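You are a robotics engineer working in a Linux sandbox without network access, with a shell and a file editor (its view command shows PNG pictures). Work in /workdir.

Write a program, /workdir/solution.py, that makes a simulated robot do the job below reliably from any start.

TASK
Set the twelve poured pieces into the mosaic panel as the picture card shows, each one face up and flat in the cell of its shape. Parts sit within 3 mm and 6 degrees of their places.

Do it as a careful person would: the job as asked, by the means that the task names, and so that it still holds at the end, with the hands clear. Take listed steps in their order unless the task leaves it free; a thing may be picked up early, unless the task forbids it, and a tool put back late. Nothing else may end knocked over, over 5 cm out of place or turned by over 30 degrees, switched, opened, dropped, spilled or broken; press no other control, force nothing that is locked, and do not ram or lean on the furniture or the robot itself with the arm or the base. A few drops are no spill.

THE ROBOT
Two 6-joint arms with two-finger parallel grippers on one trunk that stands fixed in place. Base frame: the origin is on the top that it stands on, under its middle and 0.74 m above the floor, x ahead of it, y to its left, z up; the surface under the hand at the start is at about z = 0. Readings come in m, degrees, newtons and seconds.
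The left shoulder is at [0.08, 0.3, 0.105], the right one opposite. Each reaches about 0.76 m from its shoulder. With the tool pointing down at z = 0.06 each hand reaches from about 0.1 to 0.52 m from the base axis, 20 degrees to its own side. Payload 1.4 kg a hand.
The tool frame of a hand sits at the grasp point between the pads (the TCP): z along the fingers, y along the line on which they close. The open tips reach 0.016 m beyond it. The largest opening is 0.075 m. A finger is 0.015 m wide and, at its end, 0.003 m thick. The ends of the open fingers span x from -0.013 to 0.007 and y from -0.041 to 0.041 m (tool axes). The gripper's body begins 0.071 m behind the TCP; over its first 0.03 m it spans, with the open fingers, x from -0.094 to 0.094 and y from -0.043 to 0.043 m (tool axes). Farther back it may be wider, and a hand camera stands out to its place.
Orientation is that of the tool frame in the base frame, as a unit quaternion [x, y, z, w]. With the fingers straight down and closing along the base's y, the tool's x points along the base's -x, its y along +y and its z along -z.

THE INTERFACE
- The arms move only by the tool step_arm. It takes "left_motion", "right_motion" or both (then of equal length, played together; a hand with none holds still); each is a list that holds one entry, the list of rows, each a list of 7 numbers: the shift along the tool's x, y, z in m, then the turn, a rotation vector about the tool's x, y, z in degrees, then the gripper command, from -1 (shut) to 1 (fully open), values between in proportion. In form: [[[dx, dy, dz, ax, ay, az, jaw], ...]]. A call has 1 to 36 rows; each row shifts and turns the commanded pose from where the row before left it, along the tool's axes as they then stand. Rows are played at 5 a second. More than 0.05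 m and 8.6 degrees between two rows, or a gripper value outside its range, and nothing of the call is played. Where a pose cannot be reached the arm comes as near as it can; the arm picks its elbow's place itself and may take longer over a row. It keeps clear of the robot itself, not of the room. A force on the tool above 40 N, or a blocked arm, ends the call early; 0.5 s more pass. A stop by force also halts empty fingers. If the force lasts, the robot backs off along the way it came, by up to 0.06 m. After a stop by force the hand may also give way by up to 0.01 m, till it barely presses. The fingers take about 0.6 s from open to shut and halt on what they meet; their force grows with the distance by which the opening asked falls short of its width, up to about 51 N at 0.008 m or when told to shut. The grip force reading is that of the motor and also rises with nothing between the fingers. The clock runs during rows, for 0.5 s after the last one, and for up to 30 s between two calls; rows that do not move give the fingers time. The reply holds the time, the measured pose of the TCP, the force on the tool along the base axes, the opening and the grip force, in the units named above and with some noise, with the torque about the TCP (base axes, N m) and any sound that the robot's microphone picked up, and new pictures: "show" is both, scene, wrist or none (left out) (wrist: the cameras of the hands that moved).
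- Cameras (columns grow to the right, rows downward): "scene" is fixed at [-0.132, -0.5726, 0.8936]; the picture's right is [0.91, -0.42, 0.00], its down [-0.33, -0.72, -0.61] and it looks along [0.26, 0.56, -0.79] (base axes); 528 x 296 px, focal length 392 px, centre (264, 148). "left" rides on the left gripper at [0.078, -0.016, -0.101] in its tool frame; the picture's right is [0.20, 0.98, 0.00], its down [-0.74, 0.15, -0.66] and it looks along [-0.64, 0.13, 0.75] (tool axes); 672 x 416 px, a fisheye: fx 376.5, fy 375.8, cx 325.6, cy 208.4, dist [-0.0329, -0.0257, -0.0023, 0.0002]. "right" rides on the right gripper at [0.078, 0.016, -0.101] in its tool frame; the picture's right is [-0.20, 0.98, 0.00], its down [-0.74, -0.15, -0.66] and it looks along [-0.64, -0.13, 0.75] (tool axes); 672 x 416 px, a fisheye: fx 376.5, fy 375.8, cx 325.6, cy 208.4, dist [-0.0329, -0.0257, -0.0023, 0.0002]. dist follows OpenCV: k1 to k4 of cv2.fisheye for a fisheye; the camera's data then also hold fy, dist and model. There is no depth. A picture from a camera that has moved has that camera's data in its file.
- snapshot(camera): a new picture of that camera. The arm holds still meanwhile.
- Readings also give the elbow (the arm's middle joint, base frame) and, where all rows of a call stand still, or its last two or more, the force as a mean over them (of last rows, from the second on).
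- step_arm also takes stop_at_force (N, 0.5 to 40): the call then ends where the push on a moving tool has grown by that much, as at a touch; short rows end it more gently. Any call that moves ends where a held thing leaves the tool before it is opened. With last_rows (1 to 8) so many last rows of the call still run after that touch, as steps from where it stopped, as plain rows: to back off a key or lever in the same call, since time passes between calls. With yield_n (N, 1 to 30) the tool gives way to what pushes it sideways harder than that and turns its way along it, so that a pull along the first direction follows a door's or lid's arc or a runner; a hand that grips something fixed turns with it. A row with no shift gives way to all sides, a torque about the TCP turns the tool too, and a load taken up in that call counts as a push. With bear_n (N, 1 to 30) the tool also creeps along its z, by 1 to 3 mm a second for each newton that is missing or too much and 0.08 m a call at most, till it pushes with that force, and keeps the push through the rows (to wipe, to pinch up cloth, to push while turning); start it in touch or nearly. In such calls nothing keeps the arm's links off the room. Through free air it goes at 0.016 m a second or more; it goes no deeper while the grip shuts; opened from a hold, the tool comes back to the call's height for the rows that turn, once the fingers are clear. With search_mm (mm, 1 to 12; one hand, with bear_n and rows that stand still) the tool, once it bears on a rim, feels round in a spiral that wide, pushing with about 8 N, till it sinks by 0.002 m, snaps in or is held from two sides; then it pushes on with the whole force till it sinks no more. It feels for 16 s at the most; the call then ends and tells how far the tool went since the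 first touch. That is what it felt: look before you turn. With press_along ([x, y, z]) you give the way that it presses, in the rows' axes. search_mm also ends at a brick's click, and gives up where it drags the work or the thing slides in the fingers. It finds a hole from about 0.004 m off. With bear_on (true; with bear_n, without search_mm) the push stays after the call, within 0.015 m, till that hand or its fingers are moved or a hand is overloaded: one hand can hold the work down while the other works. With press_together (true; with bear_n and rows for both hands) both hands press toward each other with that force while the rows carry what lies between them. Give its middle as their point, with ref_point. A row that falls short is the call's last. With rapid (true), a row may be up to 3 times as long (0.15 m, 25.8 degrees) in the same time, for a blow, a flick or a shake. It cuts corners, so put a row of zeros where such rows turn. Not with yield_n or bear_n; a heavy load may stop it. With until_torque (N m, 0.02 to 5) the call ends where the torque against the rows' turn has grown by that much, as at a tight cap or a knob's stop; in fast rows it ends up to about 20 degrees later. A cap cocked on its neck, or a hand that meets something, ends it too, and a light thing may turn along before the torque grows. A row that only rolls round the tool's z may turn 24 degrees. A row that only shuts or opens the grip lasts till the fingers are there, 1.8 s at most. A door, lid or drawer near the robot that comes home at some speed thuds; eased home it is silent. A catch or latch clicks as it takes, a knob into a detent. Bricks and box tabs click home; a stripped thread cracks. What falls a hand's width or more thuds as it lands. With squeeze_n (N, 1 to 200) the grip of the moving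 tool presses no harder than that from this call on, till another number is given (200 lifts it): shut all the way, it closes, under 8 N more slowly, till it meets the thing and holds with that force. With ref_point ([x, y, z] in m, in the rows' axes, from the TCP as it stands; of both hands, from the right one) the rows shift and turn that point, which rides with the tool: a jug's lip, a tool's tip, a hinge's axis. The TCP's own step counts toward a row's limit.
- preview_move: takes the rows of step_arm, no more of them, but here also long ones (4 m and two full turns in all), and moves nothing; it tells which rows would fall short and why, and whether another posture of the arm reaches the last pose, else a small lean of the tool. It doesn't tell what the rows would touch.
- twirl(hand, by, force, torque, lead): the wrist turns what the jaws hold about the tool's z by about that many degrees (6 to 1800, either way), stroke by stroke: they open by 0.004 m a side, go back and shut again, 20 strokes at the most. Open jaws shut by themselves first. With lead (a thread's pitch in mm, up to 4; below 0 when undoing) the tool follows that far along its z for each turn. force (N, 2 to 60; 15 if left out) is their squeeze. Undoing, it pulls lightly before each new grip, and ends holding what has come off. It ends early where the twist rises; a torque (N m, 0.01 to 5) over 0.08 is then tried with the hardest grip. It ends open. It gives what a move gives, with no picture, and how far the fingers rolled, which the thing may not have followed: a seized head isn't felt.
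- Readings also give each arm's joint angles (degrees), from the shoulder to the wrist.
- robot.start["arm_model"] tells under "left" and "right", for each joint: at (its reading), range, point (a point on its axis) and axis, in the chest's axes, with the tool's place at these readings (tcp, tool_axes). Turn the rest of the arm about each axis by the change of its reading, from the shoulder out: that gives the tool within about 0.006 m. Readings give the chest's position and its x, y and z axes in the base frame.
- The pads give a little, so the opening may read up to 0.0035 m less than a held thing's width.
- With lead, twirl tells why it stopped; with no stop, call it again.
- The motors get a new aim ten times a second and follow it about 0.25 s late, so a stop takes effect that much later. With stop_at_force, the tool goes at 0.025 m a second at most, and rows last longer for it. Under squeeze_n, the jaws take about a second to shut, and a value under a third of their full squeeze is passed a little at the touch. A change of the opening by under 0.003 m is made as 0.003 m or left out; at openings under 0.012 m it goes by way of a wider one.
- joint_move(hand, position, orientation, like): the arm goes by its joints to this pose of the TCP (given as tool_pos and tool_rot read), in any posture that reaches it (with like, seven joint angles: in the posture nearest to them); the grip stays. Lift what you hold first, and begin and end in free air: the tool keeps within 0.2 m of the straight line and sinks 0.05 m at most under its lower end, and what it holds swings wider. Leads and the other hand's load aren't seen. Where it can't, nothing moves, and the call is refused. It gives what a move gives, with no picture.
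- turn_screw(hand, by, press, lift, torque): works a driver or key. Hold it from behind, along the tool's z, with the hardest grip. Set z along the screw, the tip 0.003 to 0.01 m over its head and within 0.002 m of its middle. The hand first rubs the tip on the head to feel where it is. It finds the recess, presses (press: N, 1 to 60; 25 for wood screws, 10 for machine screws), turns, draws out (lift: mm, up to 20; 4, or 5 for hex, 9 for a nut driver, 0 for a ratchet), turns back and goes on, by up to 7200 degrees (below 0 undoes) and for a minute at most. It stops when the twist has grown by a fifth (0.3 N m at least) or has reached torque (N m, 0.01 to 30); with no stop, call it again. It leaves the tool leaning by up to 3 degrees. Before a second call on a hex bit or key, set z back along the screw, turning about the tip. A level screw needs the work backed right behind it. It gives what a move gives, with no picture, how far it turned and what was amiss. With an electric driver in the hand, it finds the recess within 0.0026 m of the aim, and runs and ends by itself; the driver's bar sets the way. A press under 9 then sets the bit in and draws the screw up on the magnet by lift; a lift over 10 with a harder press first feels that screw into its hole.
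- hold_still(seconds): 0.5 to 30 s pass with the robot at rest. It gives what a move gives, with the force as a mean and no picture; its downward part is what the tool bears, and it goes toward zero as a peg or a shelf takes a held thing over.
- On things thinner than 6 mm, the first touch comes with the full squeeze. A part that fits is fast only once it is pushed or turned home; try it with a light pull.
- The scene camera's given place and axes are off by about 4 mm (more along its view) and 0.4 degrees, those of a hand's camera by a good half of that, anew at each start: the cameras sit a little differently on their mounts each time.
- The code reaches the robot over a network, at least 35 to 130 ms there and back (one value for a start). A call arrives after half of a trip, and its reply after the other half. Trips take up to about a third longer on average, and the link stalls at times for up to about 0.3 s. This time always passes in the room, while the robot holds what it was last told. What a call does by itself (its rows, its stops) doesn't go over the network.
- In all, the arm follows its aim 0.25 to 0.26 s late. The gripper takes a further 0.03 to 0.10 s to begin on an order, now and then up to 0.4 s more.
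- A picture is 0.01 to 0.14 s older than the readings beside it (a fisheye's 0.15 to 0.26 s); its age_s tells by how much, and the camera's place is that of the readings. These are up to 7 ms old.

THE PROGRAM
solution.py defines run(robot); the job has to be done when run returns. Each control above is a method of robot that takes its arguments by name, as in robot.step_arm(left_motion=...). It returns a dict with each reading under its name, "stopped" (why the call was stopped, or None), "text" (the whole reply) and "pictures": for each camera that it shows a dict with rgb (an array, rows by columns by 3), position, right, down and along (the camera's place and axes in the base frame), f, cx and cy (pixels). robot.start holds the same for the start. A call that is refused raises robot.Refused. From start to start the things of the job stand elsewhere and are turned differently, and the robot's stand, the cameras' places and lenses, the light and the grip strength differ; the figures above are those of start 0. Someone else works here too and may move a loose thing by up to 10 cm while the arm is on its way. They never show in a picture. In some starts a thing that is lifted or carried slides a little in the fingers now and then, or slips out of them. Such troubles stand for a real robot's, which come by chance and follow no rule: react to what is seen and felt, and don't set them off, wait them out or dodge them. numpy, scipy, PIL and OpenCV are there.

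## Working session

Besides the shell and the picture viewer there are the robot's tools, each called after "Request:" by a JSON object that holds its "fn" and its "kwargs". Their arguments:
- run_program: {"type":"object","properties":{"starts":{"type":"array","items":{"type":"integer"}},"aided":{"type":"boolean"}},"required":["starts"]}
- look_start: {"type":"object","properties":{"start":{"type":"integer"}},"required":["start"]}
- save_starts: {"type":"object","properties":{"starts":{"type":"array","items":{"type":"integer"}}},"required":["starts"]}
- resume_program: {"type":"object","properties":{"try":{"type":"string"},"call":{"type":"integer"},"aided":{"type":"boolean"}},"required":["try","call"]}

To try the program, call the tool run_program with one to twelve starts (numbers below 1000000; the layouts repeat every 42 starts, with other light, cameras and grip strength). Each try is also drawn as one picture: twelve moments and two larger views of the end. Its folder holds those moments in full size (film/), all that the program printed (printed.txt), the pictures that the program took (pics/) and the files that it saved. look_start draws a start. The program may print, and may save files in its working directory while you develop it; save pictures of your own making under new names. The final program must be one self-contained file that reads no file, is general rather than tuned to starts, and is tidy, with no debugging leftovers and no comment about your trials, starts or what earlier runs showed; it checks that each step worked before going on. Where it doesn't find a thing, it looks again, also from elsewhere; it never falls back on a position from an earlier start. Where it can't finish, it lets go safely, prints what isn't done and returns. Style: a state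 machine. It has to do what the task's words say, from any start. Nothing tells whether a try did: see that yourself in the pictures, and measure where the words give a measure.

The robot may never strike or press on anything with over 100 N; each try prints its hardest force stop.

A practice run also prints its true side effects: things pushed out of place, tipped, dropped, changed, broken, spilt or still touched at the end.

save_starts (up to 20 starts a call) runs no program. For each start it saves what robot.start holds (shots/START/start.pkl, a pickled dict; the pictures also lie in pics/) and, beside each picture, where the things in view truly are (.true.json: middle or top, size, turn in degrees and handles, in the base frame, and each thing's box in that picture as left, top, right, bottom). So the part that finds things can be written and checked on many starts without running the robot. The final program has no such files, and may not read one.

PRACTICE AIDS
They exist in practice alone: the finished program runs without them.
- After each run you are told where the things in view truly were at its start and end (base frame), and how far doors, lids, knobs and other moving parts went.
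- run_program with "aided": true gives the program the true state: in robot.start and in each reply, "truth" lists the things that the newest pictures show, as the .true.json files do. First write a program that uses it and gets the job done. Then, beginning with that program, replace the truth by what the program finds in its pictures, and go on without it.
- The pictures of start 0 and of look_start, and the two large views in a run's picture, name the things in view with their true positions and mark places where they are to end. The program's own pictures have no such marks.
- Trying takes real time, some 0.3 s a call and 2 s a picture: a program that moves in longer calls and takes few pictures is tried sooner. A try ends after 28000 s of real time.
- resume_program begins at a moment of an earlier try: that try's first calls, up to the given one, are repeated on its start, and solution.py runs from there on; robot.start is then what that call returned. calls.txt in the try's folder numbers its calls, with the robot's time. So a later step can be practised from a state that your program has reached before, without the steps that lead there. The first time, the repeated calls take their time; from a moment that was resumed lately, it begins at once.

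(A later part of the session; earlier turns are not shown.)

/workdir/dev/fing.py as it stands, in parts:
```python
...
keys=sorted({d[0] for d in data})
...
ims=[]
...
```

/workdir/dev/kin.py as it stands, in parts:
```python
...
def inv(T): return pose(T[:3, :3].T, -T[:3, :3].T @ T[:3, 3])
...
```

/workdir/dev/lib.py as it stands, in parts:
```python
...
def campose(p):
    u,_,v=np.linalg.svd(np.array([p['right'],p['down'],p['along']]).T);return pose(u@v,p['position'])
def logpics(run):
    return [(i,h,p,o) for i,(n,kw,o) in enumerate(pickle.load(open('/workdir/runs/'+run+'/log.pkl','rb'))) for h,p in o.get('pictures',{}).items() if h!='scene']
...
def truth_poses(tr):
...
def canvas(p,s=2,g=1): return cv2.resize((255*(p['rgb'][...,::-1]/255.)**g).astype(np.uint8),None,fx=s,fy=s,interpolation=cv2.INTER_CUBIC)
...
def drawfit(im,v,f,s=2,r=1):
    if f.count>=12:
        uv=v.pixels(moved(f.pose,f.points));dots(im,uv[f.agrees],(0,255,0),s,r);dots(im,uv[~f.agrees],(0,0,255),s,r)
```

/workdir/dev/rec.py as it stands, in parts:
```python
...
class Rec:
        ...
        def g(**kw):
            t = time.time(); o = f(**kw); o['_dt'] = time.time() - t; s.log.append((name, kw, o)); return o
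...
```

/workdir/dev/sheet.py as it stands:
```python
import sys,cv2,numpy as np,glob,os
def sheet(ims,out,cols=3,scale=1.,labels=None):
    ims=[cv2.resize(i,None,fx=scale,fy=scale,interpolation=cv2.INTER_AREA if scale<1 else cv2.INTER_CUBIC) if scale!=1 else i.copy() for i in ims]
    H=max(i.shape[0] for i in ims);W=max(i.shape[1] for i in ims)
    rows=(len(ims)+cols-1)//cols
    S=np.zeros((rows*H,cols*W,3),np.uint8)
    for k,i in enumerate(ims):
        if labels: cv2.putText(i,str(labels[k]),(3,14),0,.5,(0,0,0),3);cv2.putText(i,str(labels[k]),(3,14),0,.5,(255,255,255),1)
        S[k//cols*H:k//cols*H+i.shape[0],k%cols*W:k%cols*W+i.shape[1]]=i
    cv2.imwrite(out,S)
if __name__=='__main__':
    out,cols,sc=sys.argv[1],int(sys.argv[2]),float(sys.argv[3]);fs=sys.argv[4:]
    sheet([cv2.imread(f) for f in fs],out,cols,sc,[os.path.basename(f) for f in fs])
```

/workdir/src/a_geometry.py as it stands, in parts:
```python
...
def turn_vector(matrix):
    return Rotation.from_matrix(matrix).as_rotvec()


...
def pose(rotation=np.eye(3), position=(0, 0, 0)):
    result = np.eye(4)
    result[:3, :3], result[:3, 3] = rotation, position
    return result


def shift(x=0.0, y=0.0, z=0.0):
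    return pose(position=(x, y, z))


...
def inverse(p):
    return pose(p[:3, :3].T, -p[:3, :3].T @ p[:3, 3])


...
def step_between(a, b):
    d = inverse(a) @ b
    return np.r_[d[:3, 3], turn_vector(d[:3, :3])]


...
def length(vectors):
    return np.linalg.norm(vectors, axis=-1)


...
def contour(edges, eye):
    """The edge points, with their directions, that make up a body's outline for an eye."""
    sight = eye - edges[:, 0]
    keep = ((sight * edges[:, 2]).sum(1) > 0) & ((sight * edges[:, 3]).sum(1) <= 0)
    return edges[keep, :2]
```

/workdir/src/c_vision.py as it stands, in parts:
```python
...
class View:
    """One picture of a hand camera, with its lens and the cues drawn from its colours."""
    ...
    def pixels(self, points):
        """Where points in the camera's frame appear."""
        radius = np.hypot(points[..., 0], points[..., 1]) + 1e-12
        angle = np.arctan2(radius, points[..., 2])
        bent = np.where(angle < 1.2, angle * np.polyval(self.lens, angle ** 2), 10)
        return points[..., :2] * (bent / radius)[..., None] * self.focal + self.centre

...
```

View /tmp/a.png

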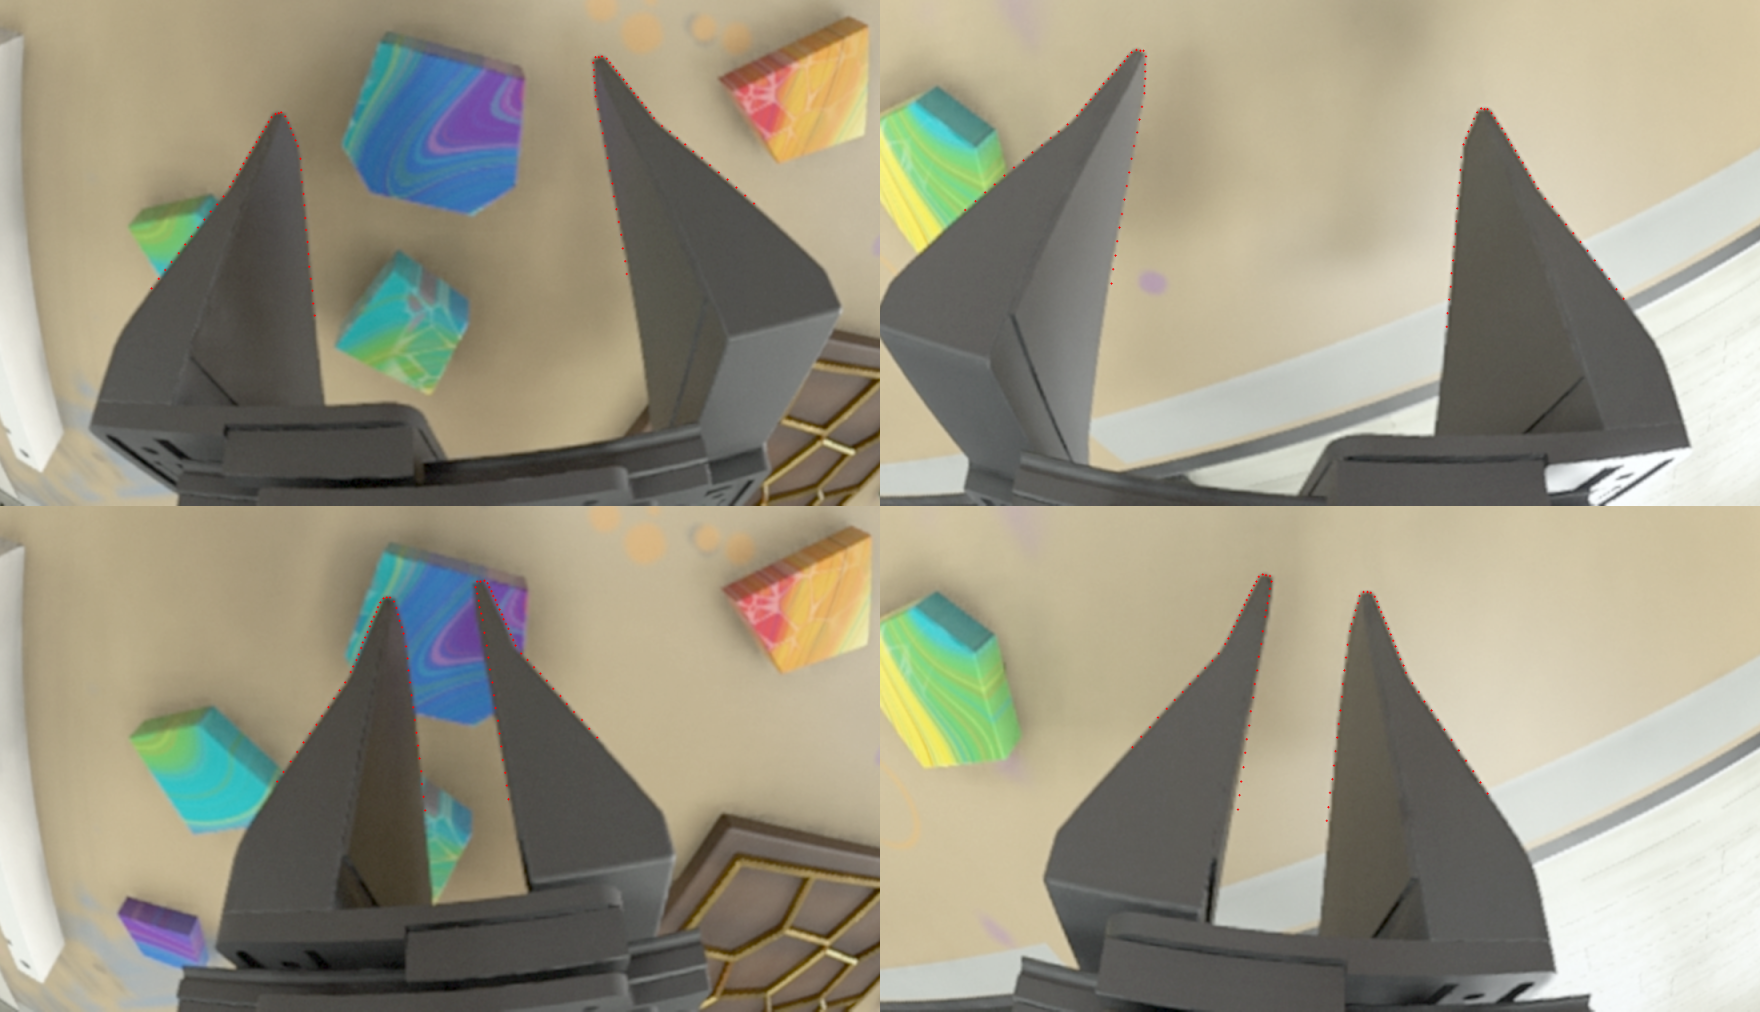

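```bash
cd /workdir/dev; cat >> fing.py <<'E'
for k,d,y in zip(keys,D,x[nf:].reshape(-1,6)):
    if abs(d).max()>5: print(k,d,y,[ (round(float(np.median(abs(r.fun[i*ns:i*ns+ns]))),2),round(M[i][2].mean(),2)) for i,dd in enumerate(data) if dd[0]==k])
print(np.median(D,0))
for k,d in zip(keys[:4],D): print(k,d)
pickle.dump(T,open('mounts.pkl','wb'))
E
python fing.py | tail -22
cat > pc.py <<'E'
from lib import *
def piece_outline(k):
    def f(T):
        e=contour(SHAPES[k].solid.edges,inverse(T)[:3,3]);return e,np.full(len(e),VIVID)
    return f
out=[];ims=[]
for r in ('008_start21','008_start6'):
    for i,h,p,o in logpics(r):
        if o.get('tag')!='piece': continue
        v=View(p);C=campose(p)
        for k,W in truth_poses(o['truth']).items():
            if isinstance(k,str) or length(W[:2,3]-np.array(o[h+'_tool_pos'][:2]))>.02: continue
            G=inverse(C)@W;t=time.time()
            fs=[Fit(v,G@shift(dx,dy),piece_outline(k),[.006,.006,.004,.04,.04,.1],(16,10,6,3,2)) for dx in (-.005,0,.005) for dy in (-.005,0,.005)]
            f=max(fs,key=lambda f:f.support)
            s=step_between(W,C@f.pose);E=W@inverse(f.pose)@inverse(C)
            print(r[4:],h,i,k,'%.2f'%f.support,sum(g.support>f.support-.05 for g in fs),'cam err',1000*((W@inverse(f.pose))[:3,3]-C[:3,3]),turn_vector(E[:3,:3])/DEG,'sd',np.sqrt(np.diag(np.linalg.inv(f.information)))/([MM]*3+[DEG]*3),'%.2f'%(time.time()-t))
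            out.append((r,i,h,k,f.pose));im=canvas(p);drawfit(im,v,f);c=(v.pixels(f.pose[:3,3])*2).astype(int);ims.append(cv2.getRectSubPix(im,(380,360),(float(c[0]),float(c[1]+20))))
pickle.dump(out,open('pc.pkl','wb'));sheet(ims[:30],'/tmp/a.png',6,.85)
E
python pc.py
```

```text
2 0.1281234717576183 0.9518249607535322 [[-33.91, 0.48, -20.0], [-7.2, 0.48, 16.0], [5.26, 0.48, 16.0], [5.26, 3.23, 16.0], [6.15, 7.6, -12.35], [6.48, 18.8, -40.0]]
[-0.44 -0.28  1.24] [2.12 1.91 3.17] [ 5.46  4.79 13.63]
[1.32 1.36 1.68 0.68 0.55 0.74]
[ 0.63  0.47  0.3   0.14  0.04 -0.08 -0.21 -0.34 -0.39 -0.28 -0.1   0.08  0.2   0.38  0.15 -0.14 -0.15 -0.13 -0.15 -0.02  0.44 -0.05 -0.05  0.06 -0.02 -0.03 -0.02 -0.01
 -0.02 -0.03 -0.01 -0.03  0.    0.01  0.01  0.01 -0.06 -0.06 -0.01  0.   -0.02  0.   -0.01 -0.01 -0.   -0.02 -0.03 -0.02 -0.03  0.75  0.57  0.42  0.31  0.14 -0.01 -0.14
 -0.31 -0.39 -0.26 -0.11  0.06  0.2   0.37  0.09 -0.15 -0.18 -0.17 -0.07  0.01  0.4  -0.12 -0.15 -0.05 -0.06 -0.05 -0.03 -0.03 -0.01 -0.   -0.01 -0.    0.02  0.03  0.04
  0.04 -0.04 -0.03  0.04  0.03  0.02  0.01  0.04  0.01  0.02  0.01 -0.01 -0.03  0.02]
008_start21left [ 5.01 -2.26 -5.4 ] [ 1.12  0.33  3.8  -0.11 -0.53  0.59] [(0.15, np.float64(1.0)), (0.41, np.float64(1.0)), (0.42, np.float64(0.97)), (0.2, np.float64(0.98))]
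s15right [-1.96  1.35  5.02] [-1.31  1.55 -2.43 -0.05 -0.1   0.64] [(0.12, np.float64(1.0))]
s16right [-4.68 -2.33  7.36] [ 0.83  0.76 -4.44 -0.07  0.36  0.37] [(0.13, np.float64(0.99))]
s20right [-0.7  -2.75  8.79] [ 1.31  3.66 -3.74 -0.12  1.33 -0.15] [(0.13, np.float64(1.0))]
s21left [ 5.39 -2.58 -5.7 ] [ 1.02  0.19  4.03 -0.66  0.11  0.58] [(0.11, np.float64(0.98))]
s24right [-5.46 -1.15 13.63] [-0.06  1.13 -7.17 -4.85  0.08  0.41] [(0.0, np.float64(0.37))]
s34right [ 0.02 -1.16 12.92] [ 0.55  6.17 -4.97 -0.5   0.1   3.84] [(0.12, np.float64(0.56))]
s37right [-2.06  2.37  6.08] [-2.37  2.05 -2.8  -0.26  0.48  0.23] [(0.16, np.float64(0.89))]
s4right [-2.49 -0.32  5.86] [-0.31  1.8  -3.01  0.6   0.26  0.48] [(0.12, np.float64(1.0))]
s5left [-3.95 -0.25  6.36] [ 0.43  1.01 -3.65  0.03  0.76 -0.06] [(0.1, np.float64(1.0))]
[-0.41 -0.29  1.04]
008_start21left [ 5.01 -2.26 -5.4 ]
008_start21right [-2.86 -1.45  3.89]
008_start6left [-3.35  2.38  1.5 ]
008_start6right [-1.42 -1.56  2.89]
start21 left 13 1 0.90 5 cam err [ -2.75  -1.19 -10.26] [-1.05 -3.76  1.16] sd [0.12 0.33 0.49 1.41 1.   0.47] 0.06
start21 left 14 1 0.73 9 cam err [-15.83  -1.27   0.47] [ 0.21 -6.27 -0.72] sd [0.3  0.19 0.48 1.12 1.27 0.54] 0.06
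start21 left 15 3 1.00 3 cam err [-10.43  -9.05 -10.98] [-2.03 -0.03  1.  ] sd [0.13 0.13 0.26 1.16 0.83 0.37] 0.06
start21 left 16 3 0.92 4 cam err [-4.09 -6.24 -8.65] [-1.31 -1.32  1.22] sd [0.18 0.16 0.3  0.8  0.87 0.44] 0.06
start21 left 17 5 0.65 5 cam err [ 9.57 -6.28  3.37] [ 0.55  2.88 -1.03] sd [0.17 0.33 0.57 1.93 1.37 0.58] 0.06
start21 left 19 6 1.00 5 cam err [-2.24 -4.51 -8.98] [-1.66 -1.94  1.49] sd [0.2  0.22 0.37 0.93 1.23 0.46] 0.06
start21 left 20 6 0.92 8 cam err [ 5.02 -1.41 -4.12] [ 0.18 -0.32  2.27] sd [0.26 0.16 0.38 0.84 0.89 0.38] 0.06
start21 left 21 7 1.00 5 cam err [ -6.44 -10.87  -8.1 ] [-1.31  0.05  1.49] sd [0.37 0.09 0.53 0.83 2.01 0.39] 0.06
start21 left 22 7 0.96 9 cam err [-4.71 -3.8  -9.57] [-1.26 -3.1   1.53] sd [0.11 0.41 0.55 1.15 1.08 0.44] 0.06
start21 left 23 10 0.88 6 cam err [ -2.64   0.2  -12.09] [ 0.08 -4.28  1.63] sd [0.23 0.13 0.33 0.81 0.92 0.39] 0.06
start21 left 24 10 0.84 4 cam err [ 2.59 14.   -2.4 ] [-1.91 -0.14  1.4 ] sd [0.21 0.22 0.49 0.97 1.29 0.35] 0.06
start21 right 27 0 0.94 9 cam err [-6.72  1.44  2.03] [-0.73 -1.42  1.32] sd [0.16 0.33 0.5  1.47 1.2  0.64] 0.06
start21 right 28 0 0.94 9 cam err [-0.44 -3.97  3.49] [ 0.67 -0.45  1.89] sd [0.26 0.21 0.38 0.88 1.07 0.32] 0.06
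start21 right 29 2 0.98 9 cam err [-6.25 -2.99 -1.08] [ 0.56 -1.92  1.25] sd [0.2  0.19 0.4  1.26 1.1  0.35] 0.06
start21 right 30 2 0.96 9 cam err [-0.51  0.21  1.75] [-0.07 -0.85  1.21] sd [0.28 0.16 0.53 1.01 1.52 0.39] 0.06
start21 right 31 4 0.78 9 cam err [-9.25 -1.03  1.44] [ 0.11 -2.1   1.33] sd [0.22 0.22 0.39 1.02 0.94 0.55] 0.06
start21 right 32 4 0.75 7 cam err [-15.19   1.93   7.02] [-1.94 -4.09 -0.53] sd [0.18 0.29 0.45 1.09 1.02 0.49] 0.06
start21 right 33 8 1.00 9 cam err [-3.77 -2.35  6.06] [ 1.05 -0.22  1.2 ] sd [0.11 0.41 0.66 1.7  1.07 0.41] 0.06
start21 right 34 8 0.82 9 cam err [-5.54 -5.93  1.61] [ 1.23 -1.61  1.01] sd [0.45 0.17 0.56 1.32 1.75 0.63] 0.06
start21 right 35 9 0.97 9 cam err [-6.48  0.59  2.37] [-0.35 -1.48  1.01] sd [0.18 0.36 0.51 1.54 0.88 0.41] 0.06
start21 right 36 9 0.92 9 cam err [-5.5  -4.63  0.88] [ 0.85 -1.87  0.92] sd [0.51 0.12 0.71 0.98 1.32 0.41] 0.06
start21 right 37 11 0.95 9 cam err [-9.37  1.04  0.28] [-0.88 -2.78  1.36] sd [0.3  0.23 0.42 1.16 0.78 0.28] 0.06
start21 right 38 11 0.99 9 cam err [-5.86 -1.77  1.91] [ 0.19 -2.43  0.94] sd [0.17 0.47 0.53 2.09 0.76 0.41] 0.06
start6 left 13 1 0.97 6 cam err [-10.37   1.67   2.36] [ 0.77 -0.59  1.87] sd [0.26 0.15 0.37 1.1  1.28 0.53] 0.06
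start6 left 14 1 0.93 8 cam err [ 2.33 -6.8   3.14] [0.05 1.06 1.38] sd [0.26 0.3  0.5  0.77 1.18 0.36] 0.06
start6 left 15 3 0.99 7 cam err [-8.08 -4.35  0.16] [ 0.28 -0.31  1.73] sd [0.17 0.19 0.32 0.76 1.15 0.43] 0.06
start6 left 16 3 0.84 4 cam err [ 6.79 -6.41  1.92] [-0.56  0.79  1.5 ] sd [0.26 0.18 0.36 0.72 0.99 0.31] 0.06
start6 left 17 5 0.76 6 cam err [-7.27  4.33  1.81] [ 0.45 -0.17  1.32] sd [0.18 0.39 0.54 1.32 1.25 0.58] 0.06
start6 left 18 5 0.79 5 cam err [ 1.46 -6.52  1.83] [0.32 0.82 1.03] sd [0.33 0.28 0.54 1.18 0.93 0.42] 0.06
start6 left 19 6 0.94 6 cam err [-7.22 -6.69  0.65] [0.42 0.   1.88] sd [0.31 0.26 0.51 1.13 1.1  0.4 ] 0.06
start6 left 20 6 0.82 3 cam err [ 6.58 -9.84 -0.67] [0.46 0.86 1.16] sd [0.14 0.48 0.64 1.37 0.95 0.44] 0.06
start6 left 21 7 0.89 2 cam err [-5.19  8.72  6.35] [ 2.57 -1.27  1.31] sd [0.22 0.2  0.42 1.52 1.06 0.45] 0.06
start6 left 22 7 0.94 9 cam err [-4.08 -2.53 -0.19] [ 1.25 -0.17  1.11] sd [0.21 0.17 0.34 0.99 1.41 0.57] 0.06
start6 left 23 10 0.99 9 cam err [-8.1  -1.05  1.47] [ 0.41 -0.09  1.55] sd [0.22 0.3  0.51 0.95 0.83 0.29] 0.07
start6 left 24 10 0.89 8 cam err [ 4.67 -8.51  1.53] [0.22 0.89 1.51] sd [0.21 0.17 0.34 0.91 0.9  0.53] 0.07
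start6 right 27 2 0.99 9 cam err [0.13 0.38 4.98] [-0.07  2.49  3.06] sd [0.2  0.21 0.32 0.98 1.2  0.47] 0.06
start6 right 28 2 0.99 9 cam err [ 3.56 -5.3   3.53] [-0.32  1.01  2.88] sd [0.47 0.13 0.7  1.44 1.51 0.56] 0.07
start6 right 29 8 0.80 4 cam err [ 1.85 -8.71  5.22] [0.09 2.3  3.99] sd [0.31 0.31 0.46 1.65 1.36 0.35] 0.06
start6 right 30 8 0.99 4 cam err [  8.02 -13.67  -0.1 ] [1.   0.4  3.23] sd [0.32 0.23 0.41 1.03 1.15 0.43] 0.06
start6 right 31 11 0.99 6 cam err [-2.56 -5.64  4.49] [-0.61  1.22  3.97] sd [0.2  0.24 0.34 1.25 1.15 0.49] 0.06
start6 right 32 11 0.98 4 cam err [ 7.36 -9.26  3.19] [-0.37  1.15  3.04] sd [0.25 0.24 0.39 0.97 0.66 0.28] 0.06
```

View /tmp/a.png

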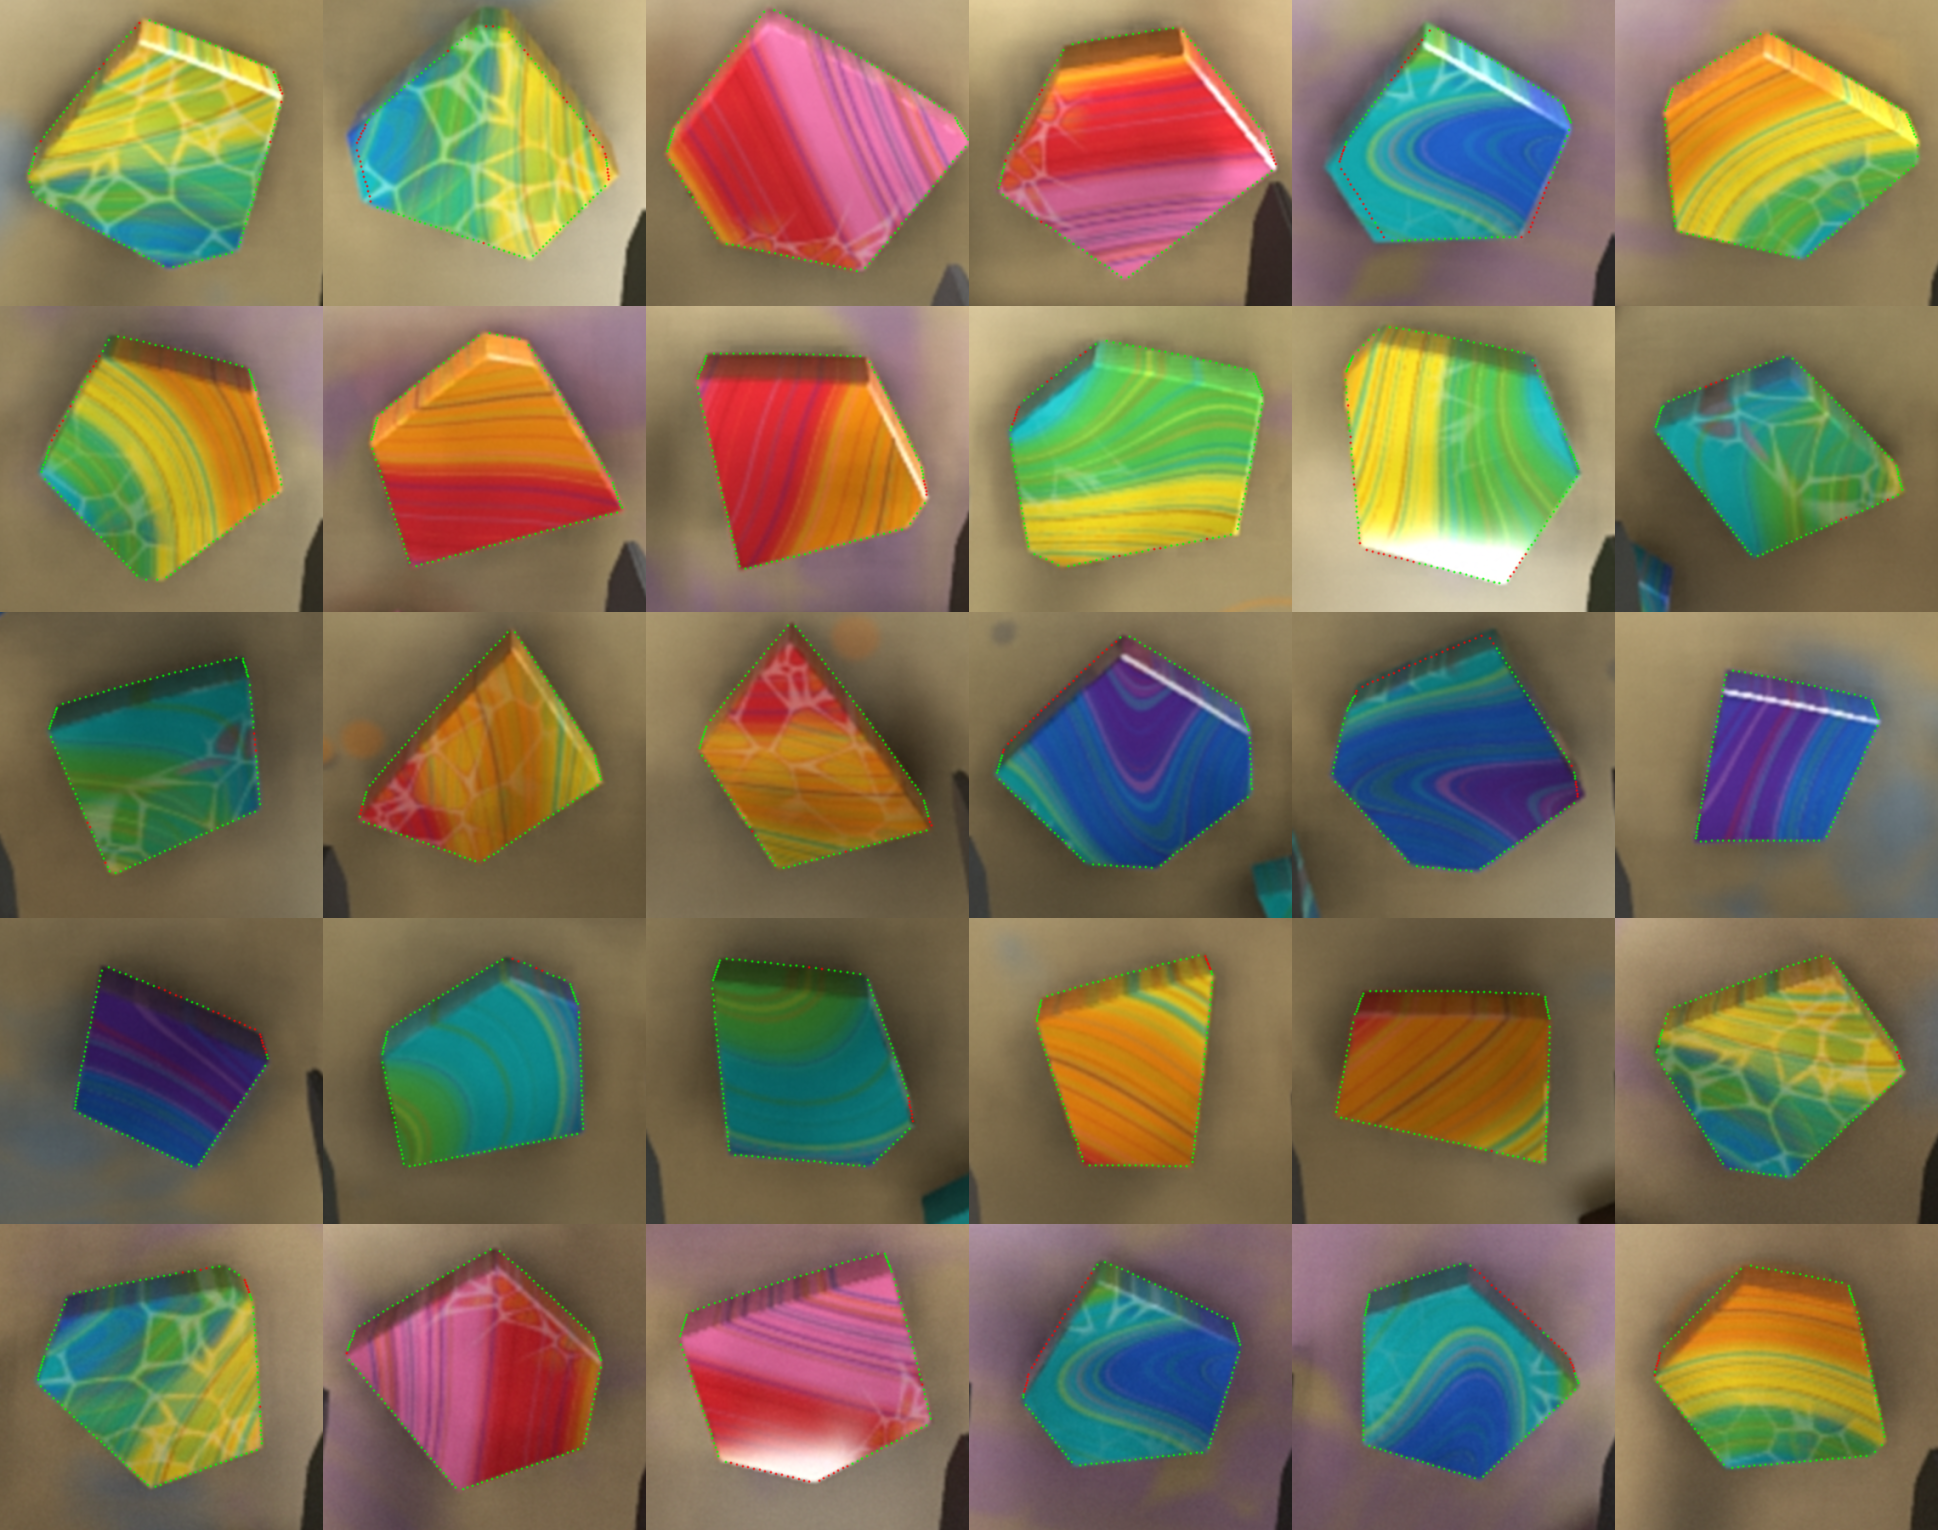

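```bash
cd /workdir/dev; cat > t.py <<'E'
from lib import *
L=logpics('008_start21');L6=logpics('008_start6')
sel=[p for p in L if p[0] in (3,14,17,32)and p[1]==('right' if p[0]==32 else 'left')]+[p for p in L6 if p[0] in (5,17) and p[1]==('right' if p[0]==5 else 'left')]
ims=[]
for i,h,p,o in sel:
    rgb=cv2.GaussianBlur(p['rgb'].astype(np.float32),(0,0),.6);r,g,b=cv2.split(np.log(rgb+10));a=r-g;y=(r+g)/2-b
    d1=np.hypot(a-.13,(y-.33)*.8)
    d2=np.hypot(a-.12,(y-np.clip(y,-.1,.42))*1.0)
    gray=lambda x:cv2.cvtColor((255*np.clip(x,0,1)).astype(np.uint8),cv2.COLOR_GRAY2BGR)
    ims+=[p['rgb'][...,::-1],gray(d1/.8),gray(d2/.5)]
sheet(ims,'/tmp/a.png',3,.8)
E
python t.py
```

```text
(no output)
```

View /tmp/a.png

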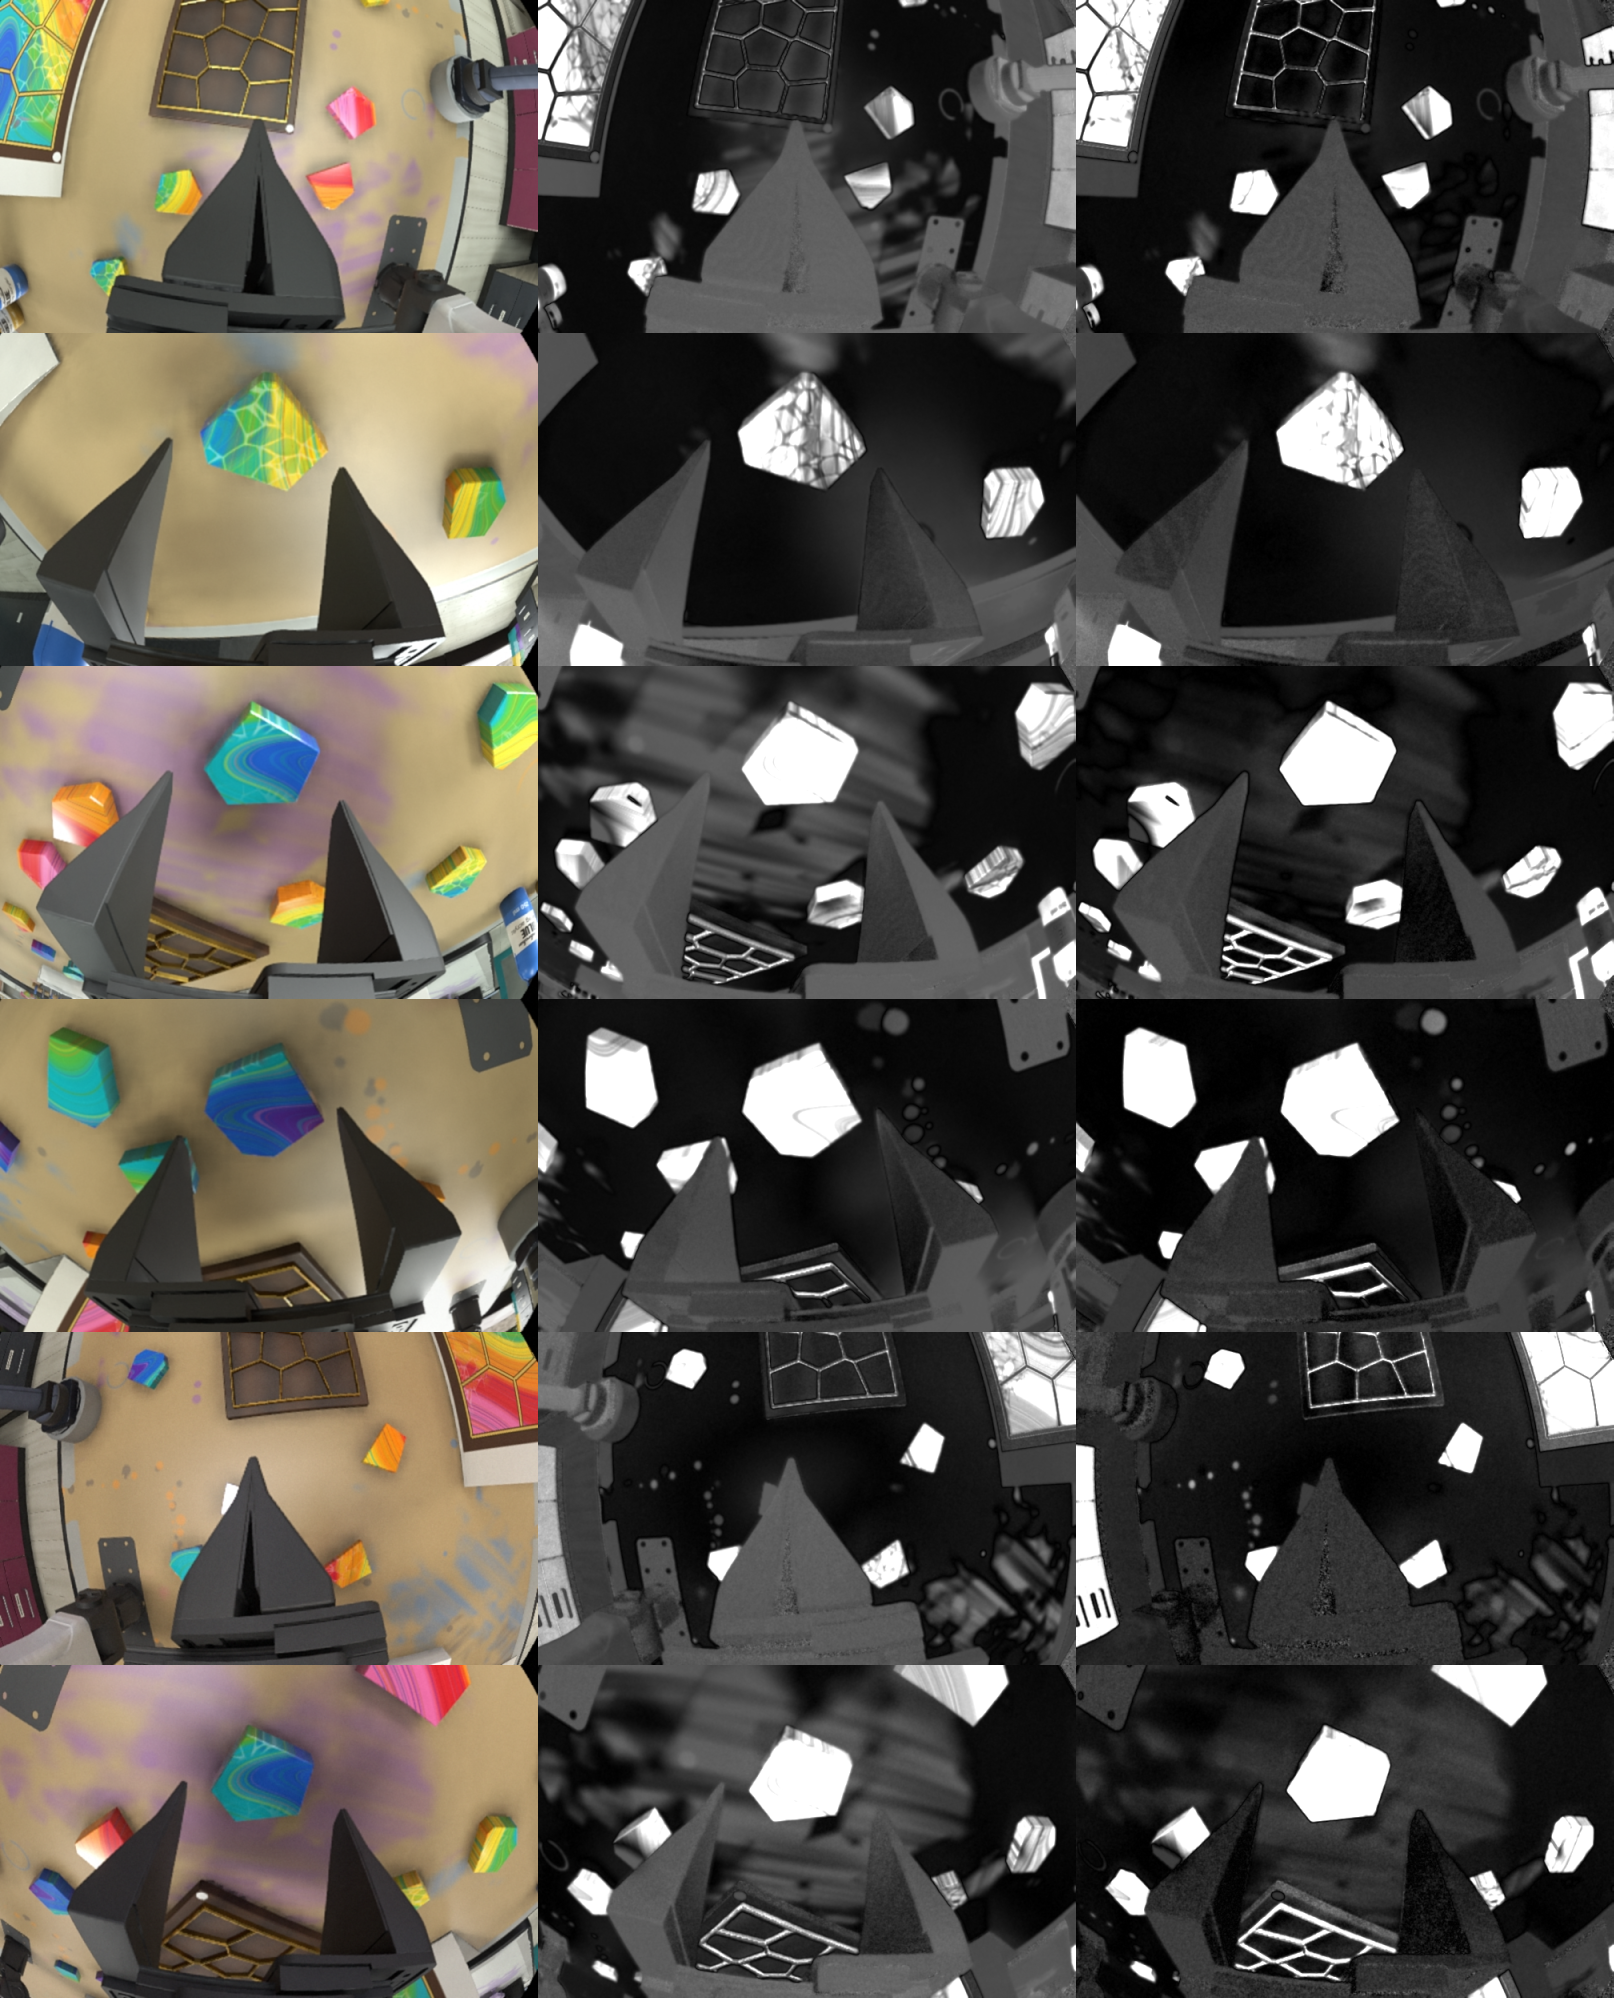

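```bash
cd /workdir/dev; cat e2.py; head -c 9000 ../runs/007_start2/printed.txt
```

```text
def rel(A, B, jaw):
    D = inv(A) @ B
    return [*map(float, D[:3, 3]), *map(float, np.degrees(rotvec(D[:3, :3]))), jaw]
def run(robot):
    r = Rec(robot); np.set_printoptions(precision=2, suppress=True, linewidth=150)
    rng = np.random.default_rng(0)
    try:
        h = 'left'
        def jm(h, T): return r.joint_move(hand=h, position=T[:3, 3].tolist(), orientation=Rotation.from_matrix(T[:3, :3]).as_quat().tolist(), like=np.insert(np.degrees(ik(h, T)), 2, 0).tolist())
        T0 = tool_pose([.29, .07, .08], np.radians(-50)); jm(h, T0); cmd = T0; q0 = ik(h, T0)
        def play(qs, tag, still=0, **kw):
            nonlocal cmd
            rows = []
            for q in qs:
                T = fk(h, q); rows.append(rel(cmd, T, 1.)); cmd = T
            o = r.step_arm(left_motion=[rows + [[0] * 6 + [1]] * still], **kw); o['qcmd'] = qs; o['tag'] = tag
            print(tag, o['time_s'], np.degrees(qs[-1] - q0), np.delete(o[h + '_joint angles'], 2) - np.degrees(qs[-1]))
            return o
        sg = np.array([1, 1, -1, 1, 1, 1])
        for a in list(np.arange(.4, 2.5, .4)) + list(np.arange(2, -2.5, -.4)) + list(np.arange(-2, 1.3, .4)):
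            play([q0 + sg * np.radians(a)], 'stair', show='wrist')
        for i in range(3): play([q0 + sg * np.radians(1.2)], 'wait', still=3)
        for i in range(8):
            q = q0 + np.radians(rng.uniform(-2, 2, 6)); play([q], 'jump')
        for i in range(8):
            q = q0 + np.radians(rng.uniform(-2, 2, 6)); play([q], 'jumpstill', still=3)
        amp = np.radians([.6, 1.3, 1.3, .7, .6, .6]) * sg
        for i in range(8):
            q = q0 + np.radians(rng.uniform(-2, 2, 6)); play([q] + [q + amp * k for k in (1.5, -1.3, 1.1, -.9, .7, -.5)] + [q], 'dither')
        L = tool_pose([.25, .17, .16], np.radians(-90), np.radians(40)); print(np.degrees(ik('left', L))); jm('left', L)
        for yaw in (0, 45, 90, 135, -45):
            T = tool_pose([.25, -.07, .1], np.radians(yaw)); print(np.degrees(ik('right', T))); jm('right', T)
            r.hold_still(seconds=.5); r.snapshot(camera='left')
        r.step_arm(right_motion=[[[0] * 6 + [-1]] * 3], show='both'); r.snapshot(camera='left')
    finally:
        r.save()
stair 2.1 [ 0.4  0.4 -0.4  0.4  0.4  0.4] [-0.1  -0.14  0.44 -0.5  -0.7  -0.1 ]
stair 2.9 [ 0.8  0.8 -0.8  0.8  0.8  0.8] [-0.2  -0.54  0.64 -0.6  -0.5  -0.3 ]
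stair 3.7 [ 1.2  1.2 -1.2  1.2  1.2  1.2] [-0.1  -0.34  0.24 -0.4  -0.4  -0.4 ]
stair 4.6 [ 1.6  1.6 -1.6  1.6  1.6  1.6] [-0.2  -0.34  0.24 -0.2  -0.3   0.  ]
stair 5.4 [ 2.  2. -2.  2.  2.  2.] [-0.1  -0.14  0.04 -0.1  -0.3  -0.1 ]
stair 6.2 [ 2.4  2.4 -2.4  2.4  2.4  2.4] [-0.1  -0.04 -0.16  0.1  -0.2  -0.2 ]
stair 7.0 [ 2.  2. -2.  2.  2.  2.] [ 0.    0.26 -0.26 -0.    0.    0.1 ]
stair 7.8 [ 1.6  1.6 -1.6  1.6  1.6  1.6] [ 0.2   0.36 -0.06  0.1   0.3   0.3 ]
stair 8.7 [ 1.2  1.2 -1.2  1.2  1.2  1.2] [ 0.2   0.46 -0.26  0.3   0.2   0.4 ]
stair 9.5 [ 0.8  0.8 -0.8  0.8  0.8  0.8] [ 0.2   0.36 -0.16  0.4   0.2   0.5 ]
stair 10.3 [ 0.4  0.4 -0.4  0.4  0.4  0.4] [ 0.2   0.06  0.24 -0.    0.4   0.2 ]
stair 11.1 [0. 0. 0. 0. 0. 0.] [0.1  0.06 0.04 0.2  0.2  0.1 ]
stair 11.9 [-0.4 -0.4  0.4 -0.4 -0.4 -0.4] [ 0.    0.36 -0.06  0.2   0.1   0.1 ]
stair 12.8 [-0.8 -0.8  0.8 -0.8 -0.8 -0.8] [ 0.    0.46 -0.26  0.3   0.    0.2 ]
stair 13.6 [-1.2 -1.2  1.2 -1.2 -1.2 -1.2] [ 0.3   0.26 -0.06  0.1   0.5   0.5 ]
stair 14.4 [-1.6 -1.6  1.6 -1.6 -1.6 -1.6] [ 0.1   0.46 -0.16  0.2   0.3   0.  ]
stair 15.2 [-2. -2.  2. -2. -2. -2.] [ 0.    0.66 -0.26  0.2   0.2   0.  ]
stair 16.1 [-2.4 -2.4  2.4 -2.4 -2.4 -2.4] [ 0.    0.26  0.14 -0.1   0.2   0.2 ]
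stair 16.9 [-2. -2.  2. -2. -2. -2.] [ 0.    0.06  0.14 -0.    0.   -0.2 ]
stair 17.7 [-1.6 -1.6  1.6 -1.6 -1.6 -1.6] [-0.1  -0.34  0.54 -0.5  -0.2  -0.2 ]
stair 18.5 [-1.2 -1.2  1.2 -1.2 -1.2 -1.2] [-0.2  -0.44  0.34 -0.5  -0.6  -0.3 ]
stair 19.4 [-0.8 -0.8  0.8 -0.8 -0.8 -0.8] [-0.1  -0.44  0.44 -0.4  -0.5  -0.5 ]
stair 20.2 [-0.4 -0.4  0.4 -0.4 -0.4 -0.4] [-0.1  -0.34  0.24 -0.3  -0.3  -0.1 ]
stair 21.0 [ 0.  0.  0.  0.  0. -0.] [-0.1  -0.34  0.24 -0.3  -0.2  -0.2 ]
stair 21.8 [ 0.4  0.4 -0.4  0.4  0.4  0.4] [-0.3  -0.14  0.14 -0.2  -0.1  -0.3 ]
stair 22.6 [ 0.8  0.8 -0.8  0.8  0.8  0.8] [-0.3  -0.34  0.34 -0.5  -0.6  -0.5 ]
stair 23.5 [ 1.2  1.2 -1.2  1.2  1.2  1.2] [-0.2  -0.34  0.44 -0.5  -0.5  -0.5 ]
wait 24.9 [ 1.2  1.2 -1.2  1.2  1.2  1.2] [-0.2  -0.34  0.44 -0.5  -0.5  -0.5 ]
wait 26.3 [ 1.2  1.2 -1.2  1.2  1.2  1.2] [-0.2  -0.34  0.44 -0.5  -0.5  -0.5 ]
wait 27.7 [ 1.2  1.2 -1.2  1.2  1.2  1.2] [-0.2  -0.34  0.44 -0.5  -0.5  -0.5 ]
jump 28.5 [ 0.55 -0.92 -1.84 -1.93  1.25  1.65] [-0.04  0.48  0.08  0.33 -0.35 -0.35]
jump 29.3 [ 0.43  0.92  0.17  1.74  1.26 -1.99] [ 0.08  0.05 -0.34  0.06 -0.16 -0.01]
jump 30.1 [ 1.43 -1.87  0.92 -1.3   1.45  0.17] [-0.32  0.53 -0.18  0.09 -0.35 -0.36]
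jump 30.9 [-0.8  -0.31 -1.89 -1.5   0.68  0.59] [ 0.01 -0.23 -0.07  0.2   0.12 -0.38]
jump 31.8 [ 0.46 -0.47  1.99  1.92  0.74  0.6 ] [ 0.14  0.13 -0.15 -0.43  0.16  0.3 ]
jump 32.6 [ 0.75 -0.44 -1.46  0.89  0.1  -0.76] [ 0.15  0.21  0.4  -0.19  0.3   0.36]
jump 33.4 [-0.06  1.56  1.74 -0.57  0.29 -0.71] [ 0.26 -0.29  0.2  -0.13  0.11  0.22]
jump 34.3 [ 0.38 -0.65 -0.43  1.56 -1.09  0.49] [-0.17  0.61  0.47 -0.46  0.39  0.01]
jumpstill 35.7 [-1.66  1.33  1.15 -1.04  1.51 -1.77] [ 0.27 -0.27 -0.31  0.14 -0.01  0.17]
jumpstill 37.1 [-0.66 -1.4  -0.2   1.19 -1.08 -1.79] [-0.24  0.26  0.44 -0.49  0.38  0.1 ]
jumpstill 38.5 [-0.38 -1.21 -1.64  0.32 -0.81  0.69] [-0.31  0.07  0.18  0.18  0.01 -0.28]
jumpstill 39.9 [-1.2   1.77 -0.54 -1.58  0.52  1.71] [ 0.21 -0.6   0.38 -0.03 -0.22 -0.  ]
jumpstill 41.3 [-0.24  1.82 -0.   -0.3   0.48  1.98] [-0.06 -0.45  0.14  0.1  -0.08  0.22]
jumpstill 42.8 [ 1.8  -0.16  1.03 -0.01  0.12  1.14] [-0.09  0.22  0.11  0.01 -0.02  0.46]
jumpstill 44.2 [-0.34  0.94  0.84  1.73 -1.54  0.92] [ 0.35 -0.37 -0.01  0.17  0.24  0.19]
jumpstill 45.6 [ 1.71  1.87 -1.94  1.45  1.92  1.83] [-0.1  -0.11 -0.12  0.34 -0.22 -0.42]
dither 47.8 [-1.4   1.89  1.56  1.29 -0.08 -1.07] [ 0.11 -0.13  0.38 -0.19  0.08 -0.02]
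dither 50.0 [ 1.21  1.69 -0.94  0.16 -0.23  1.72] [-0.    0.07  0.27 -0.06  0.03 -0.02]
dither 52.2 [-1.84  0.93  0.46 -1.89  0.88 -1.94] [ 0.04  0.04  0.18 -0.02  0.02 -0.06]
dither 54.4 [ 1.03  0.05  1.72 -1.74  1.37 -1.73] [-0.13 -0.09  0.12  0.03 -0.07 -0.16]
dither 56.6 [-0.62 -0.28  1.86  0.25 -0.96 -1.03] [ 0.03 -0.06  0.17  0.05  0.06  0.04]
dither 58.8 [ 1.55 -1.1  -1.5  -0.85  0.34  0.22] [-0.05  0.06  0.14 -0.06 -0.04 -0.21]
dither 61.0 [ 1.24  0.24 -0.85 -0.35  1.27  0.51] [-0.03  0.02  0.29 -0.25  0.03 -0.1 ]
dither 63.4 [ 1.84 -0.52  0.21  0.38  1.39 -1.42] [ 0.07 -0.11  0.33  0.02  0.01 -0.08]
[ 16.65 -19.68 115.68  70.48  51.99 -68.68]
[44.51 12.44 96.44 71.12 90.   44.51]
[49.74 15.52 92.58 71.9  90.    4.74]
[ 55.26  13.6   95.    71.4   90.   -34.74]
[ 58.68   7.57 102.19  70.23  90.   -76.32]
[ 41.97   5.79 104.19  70.01  90.    86.97]
```

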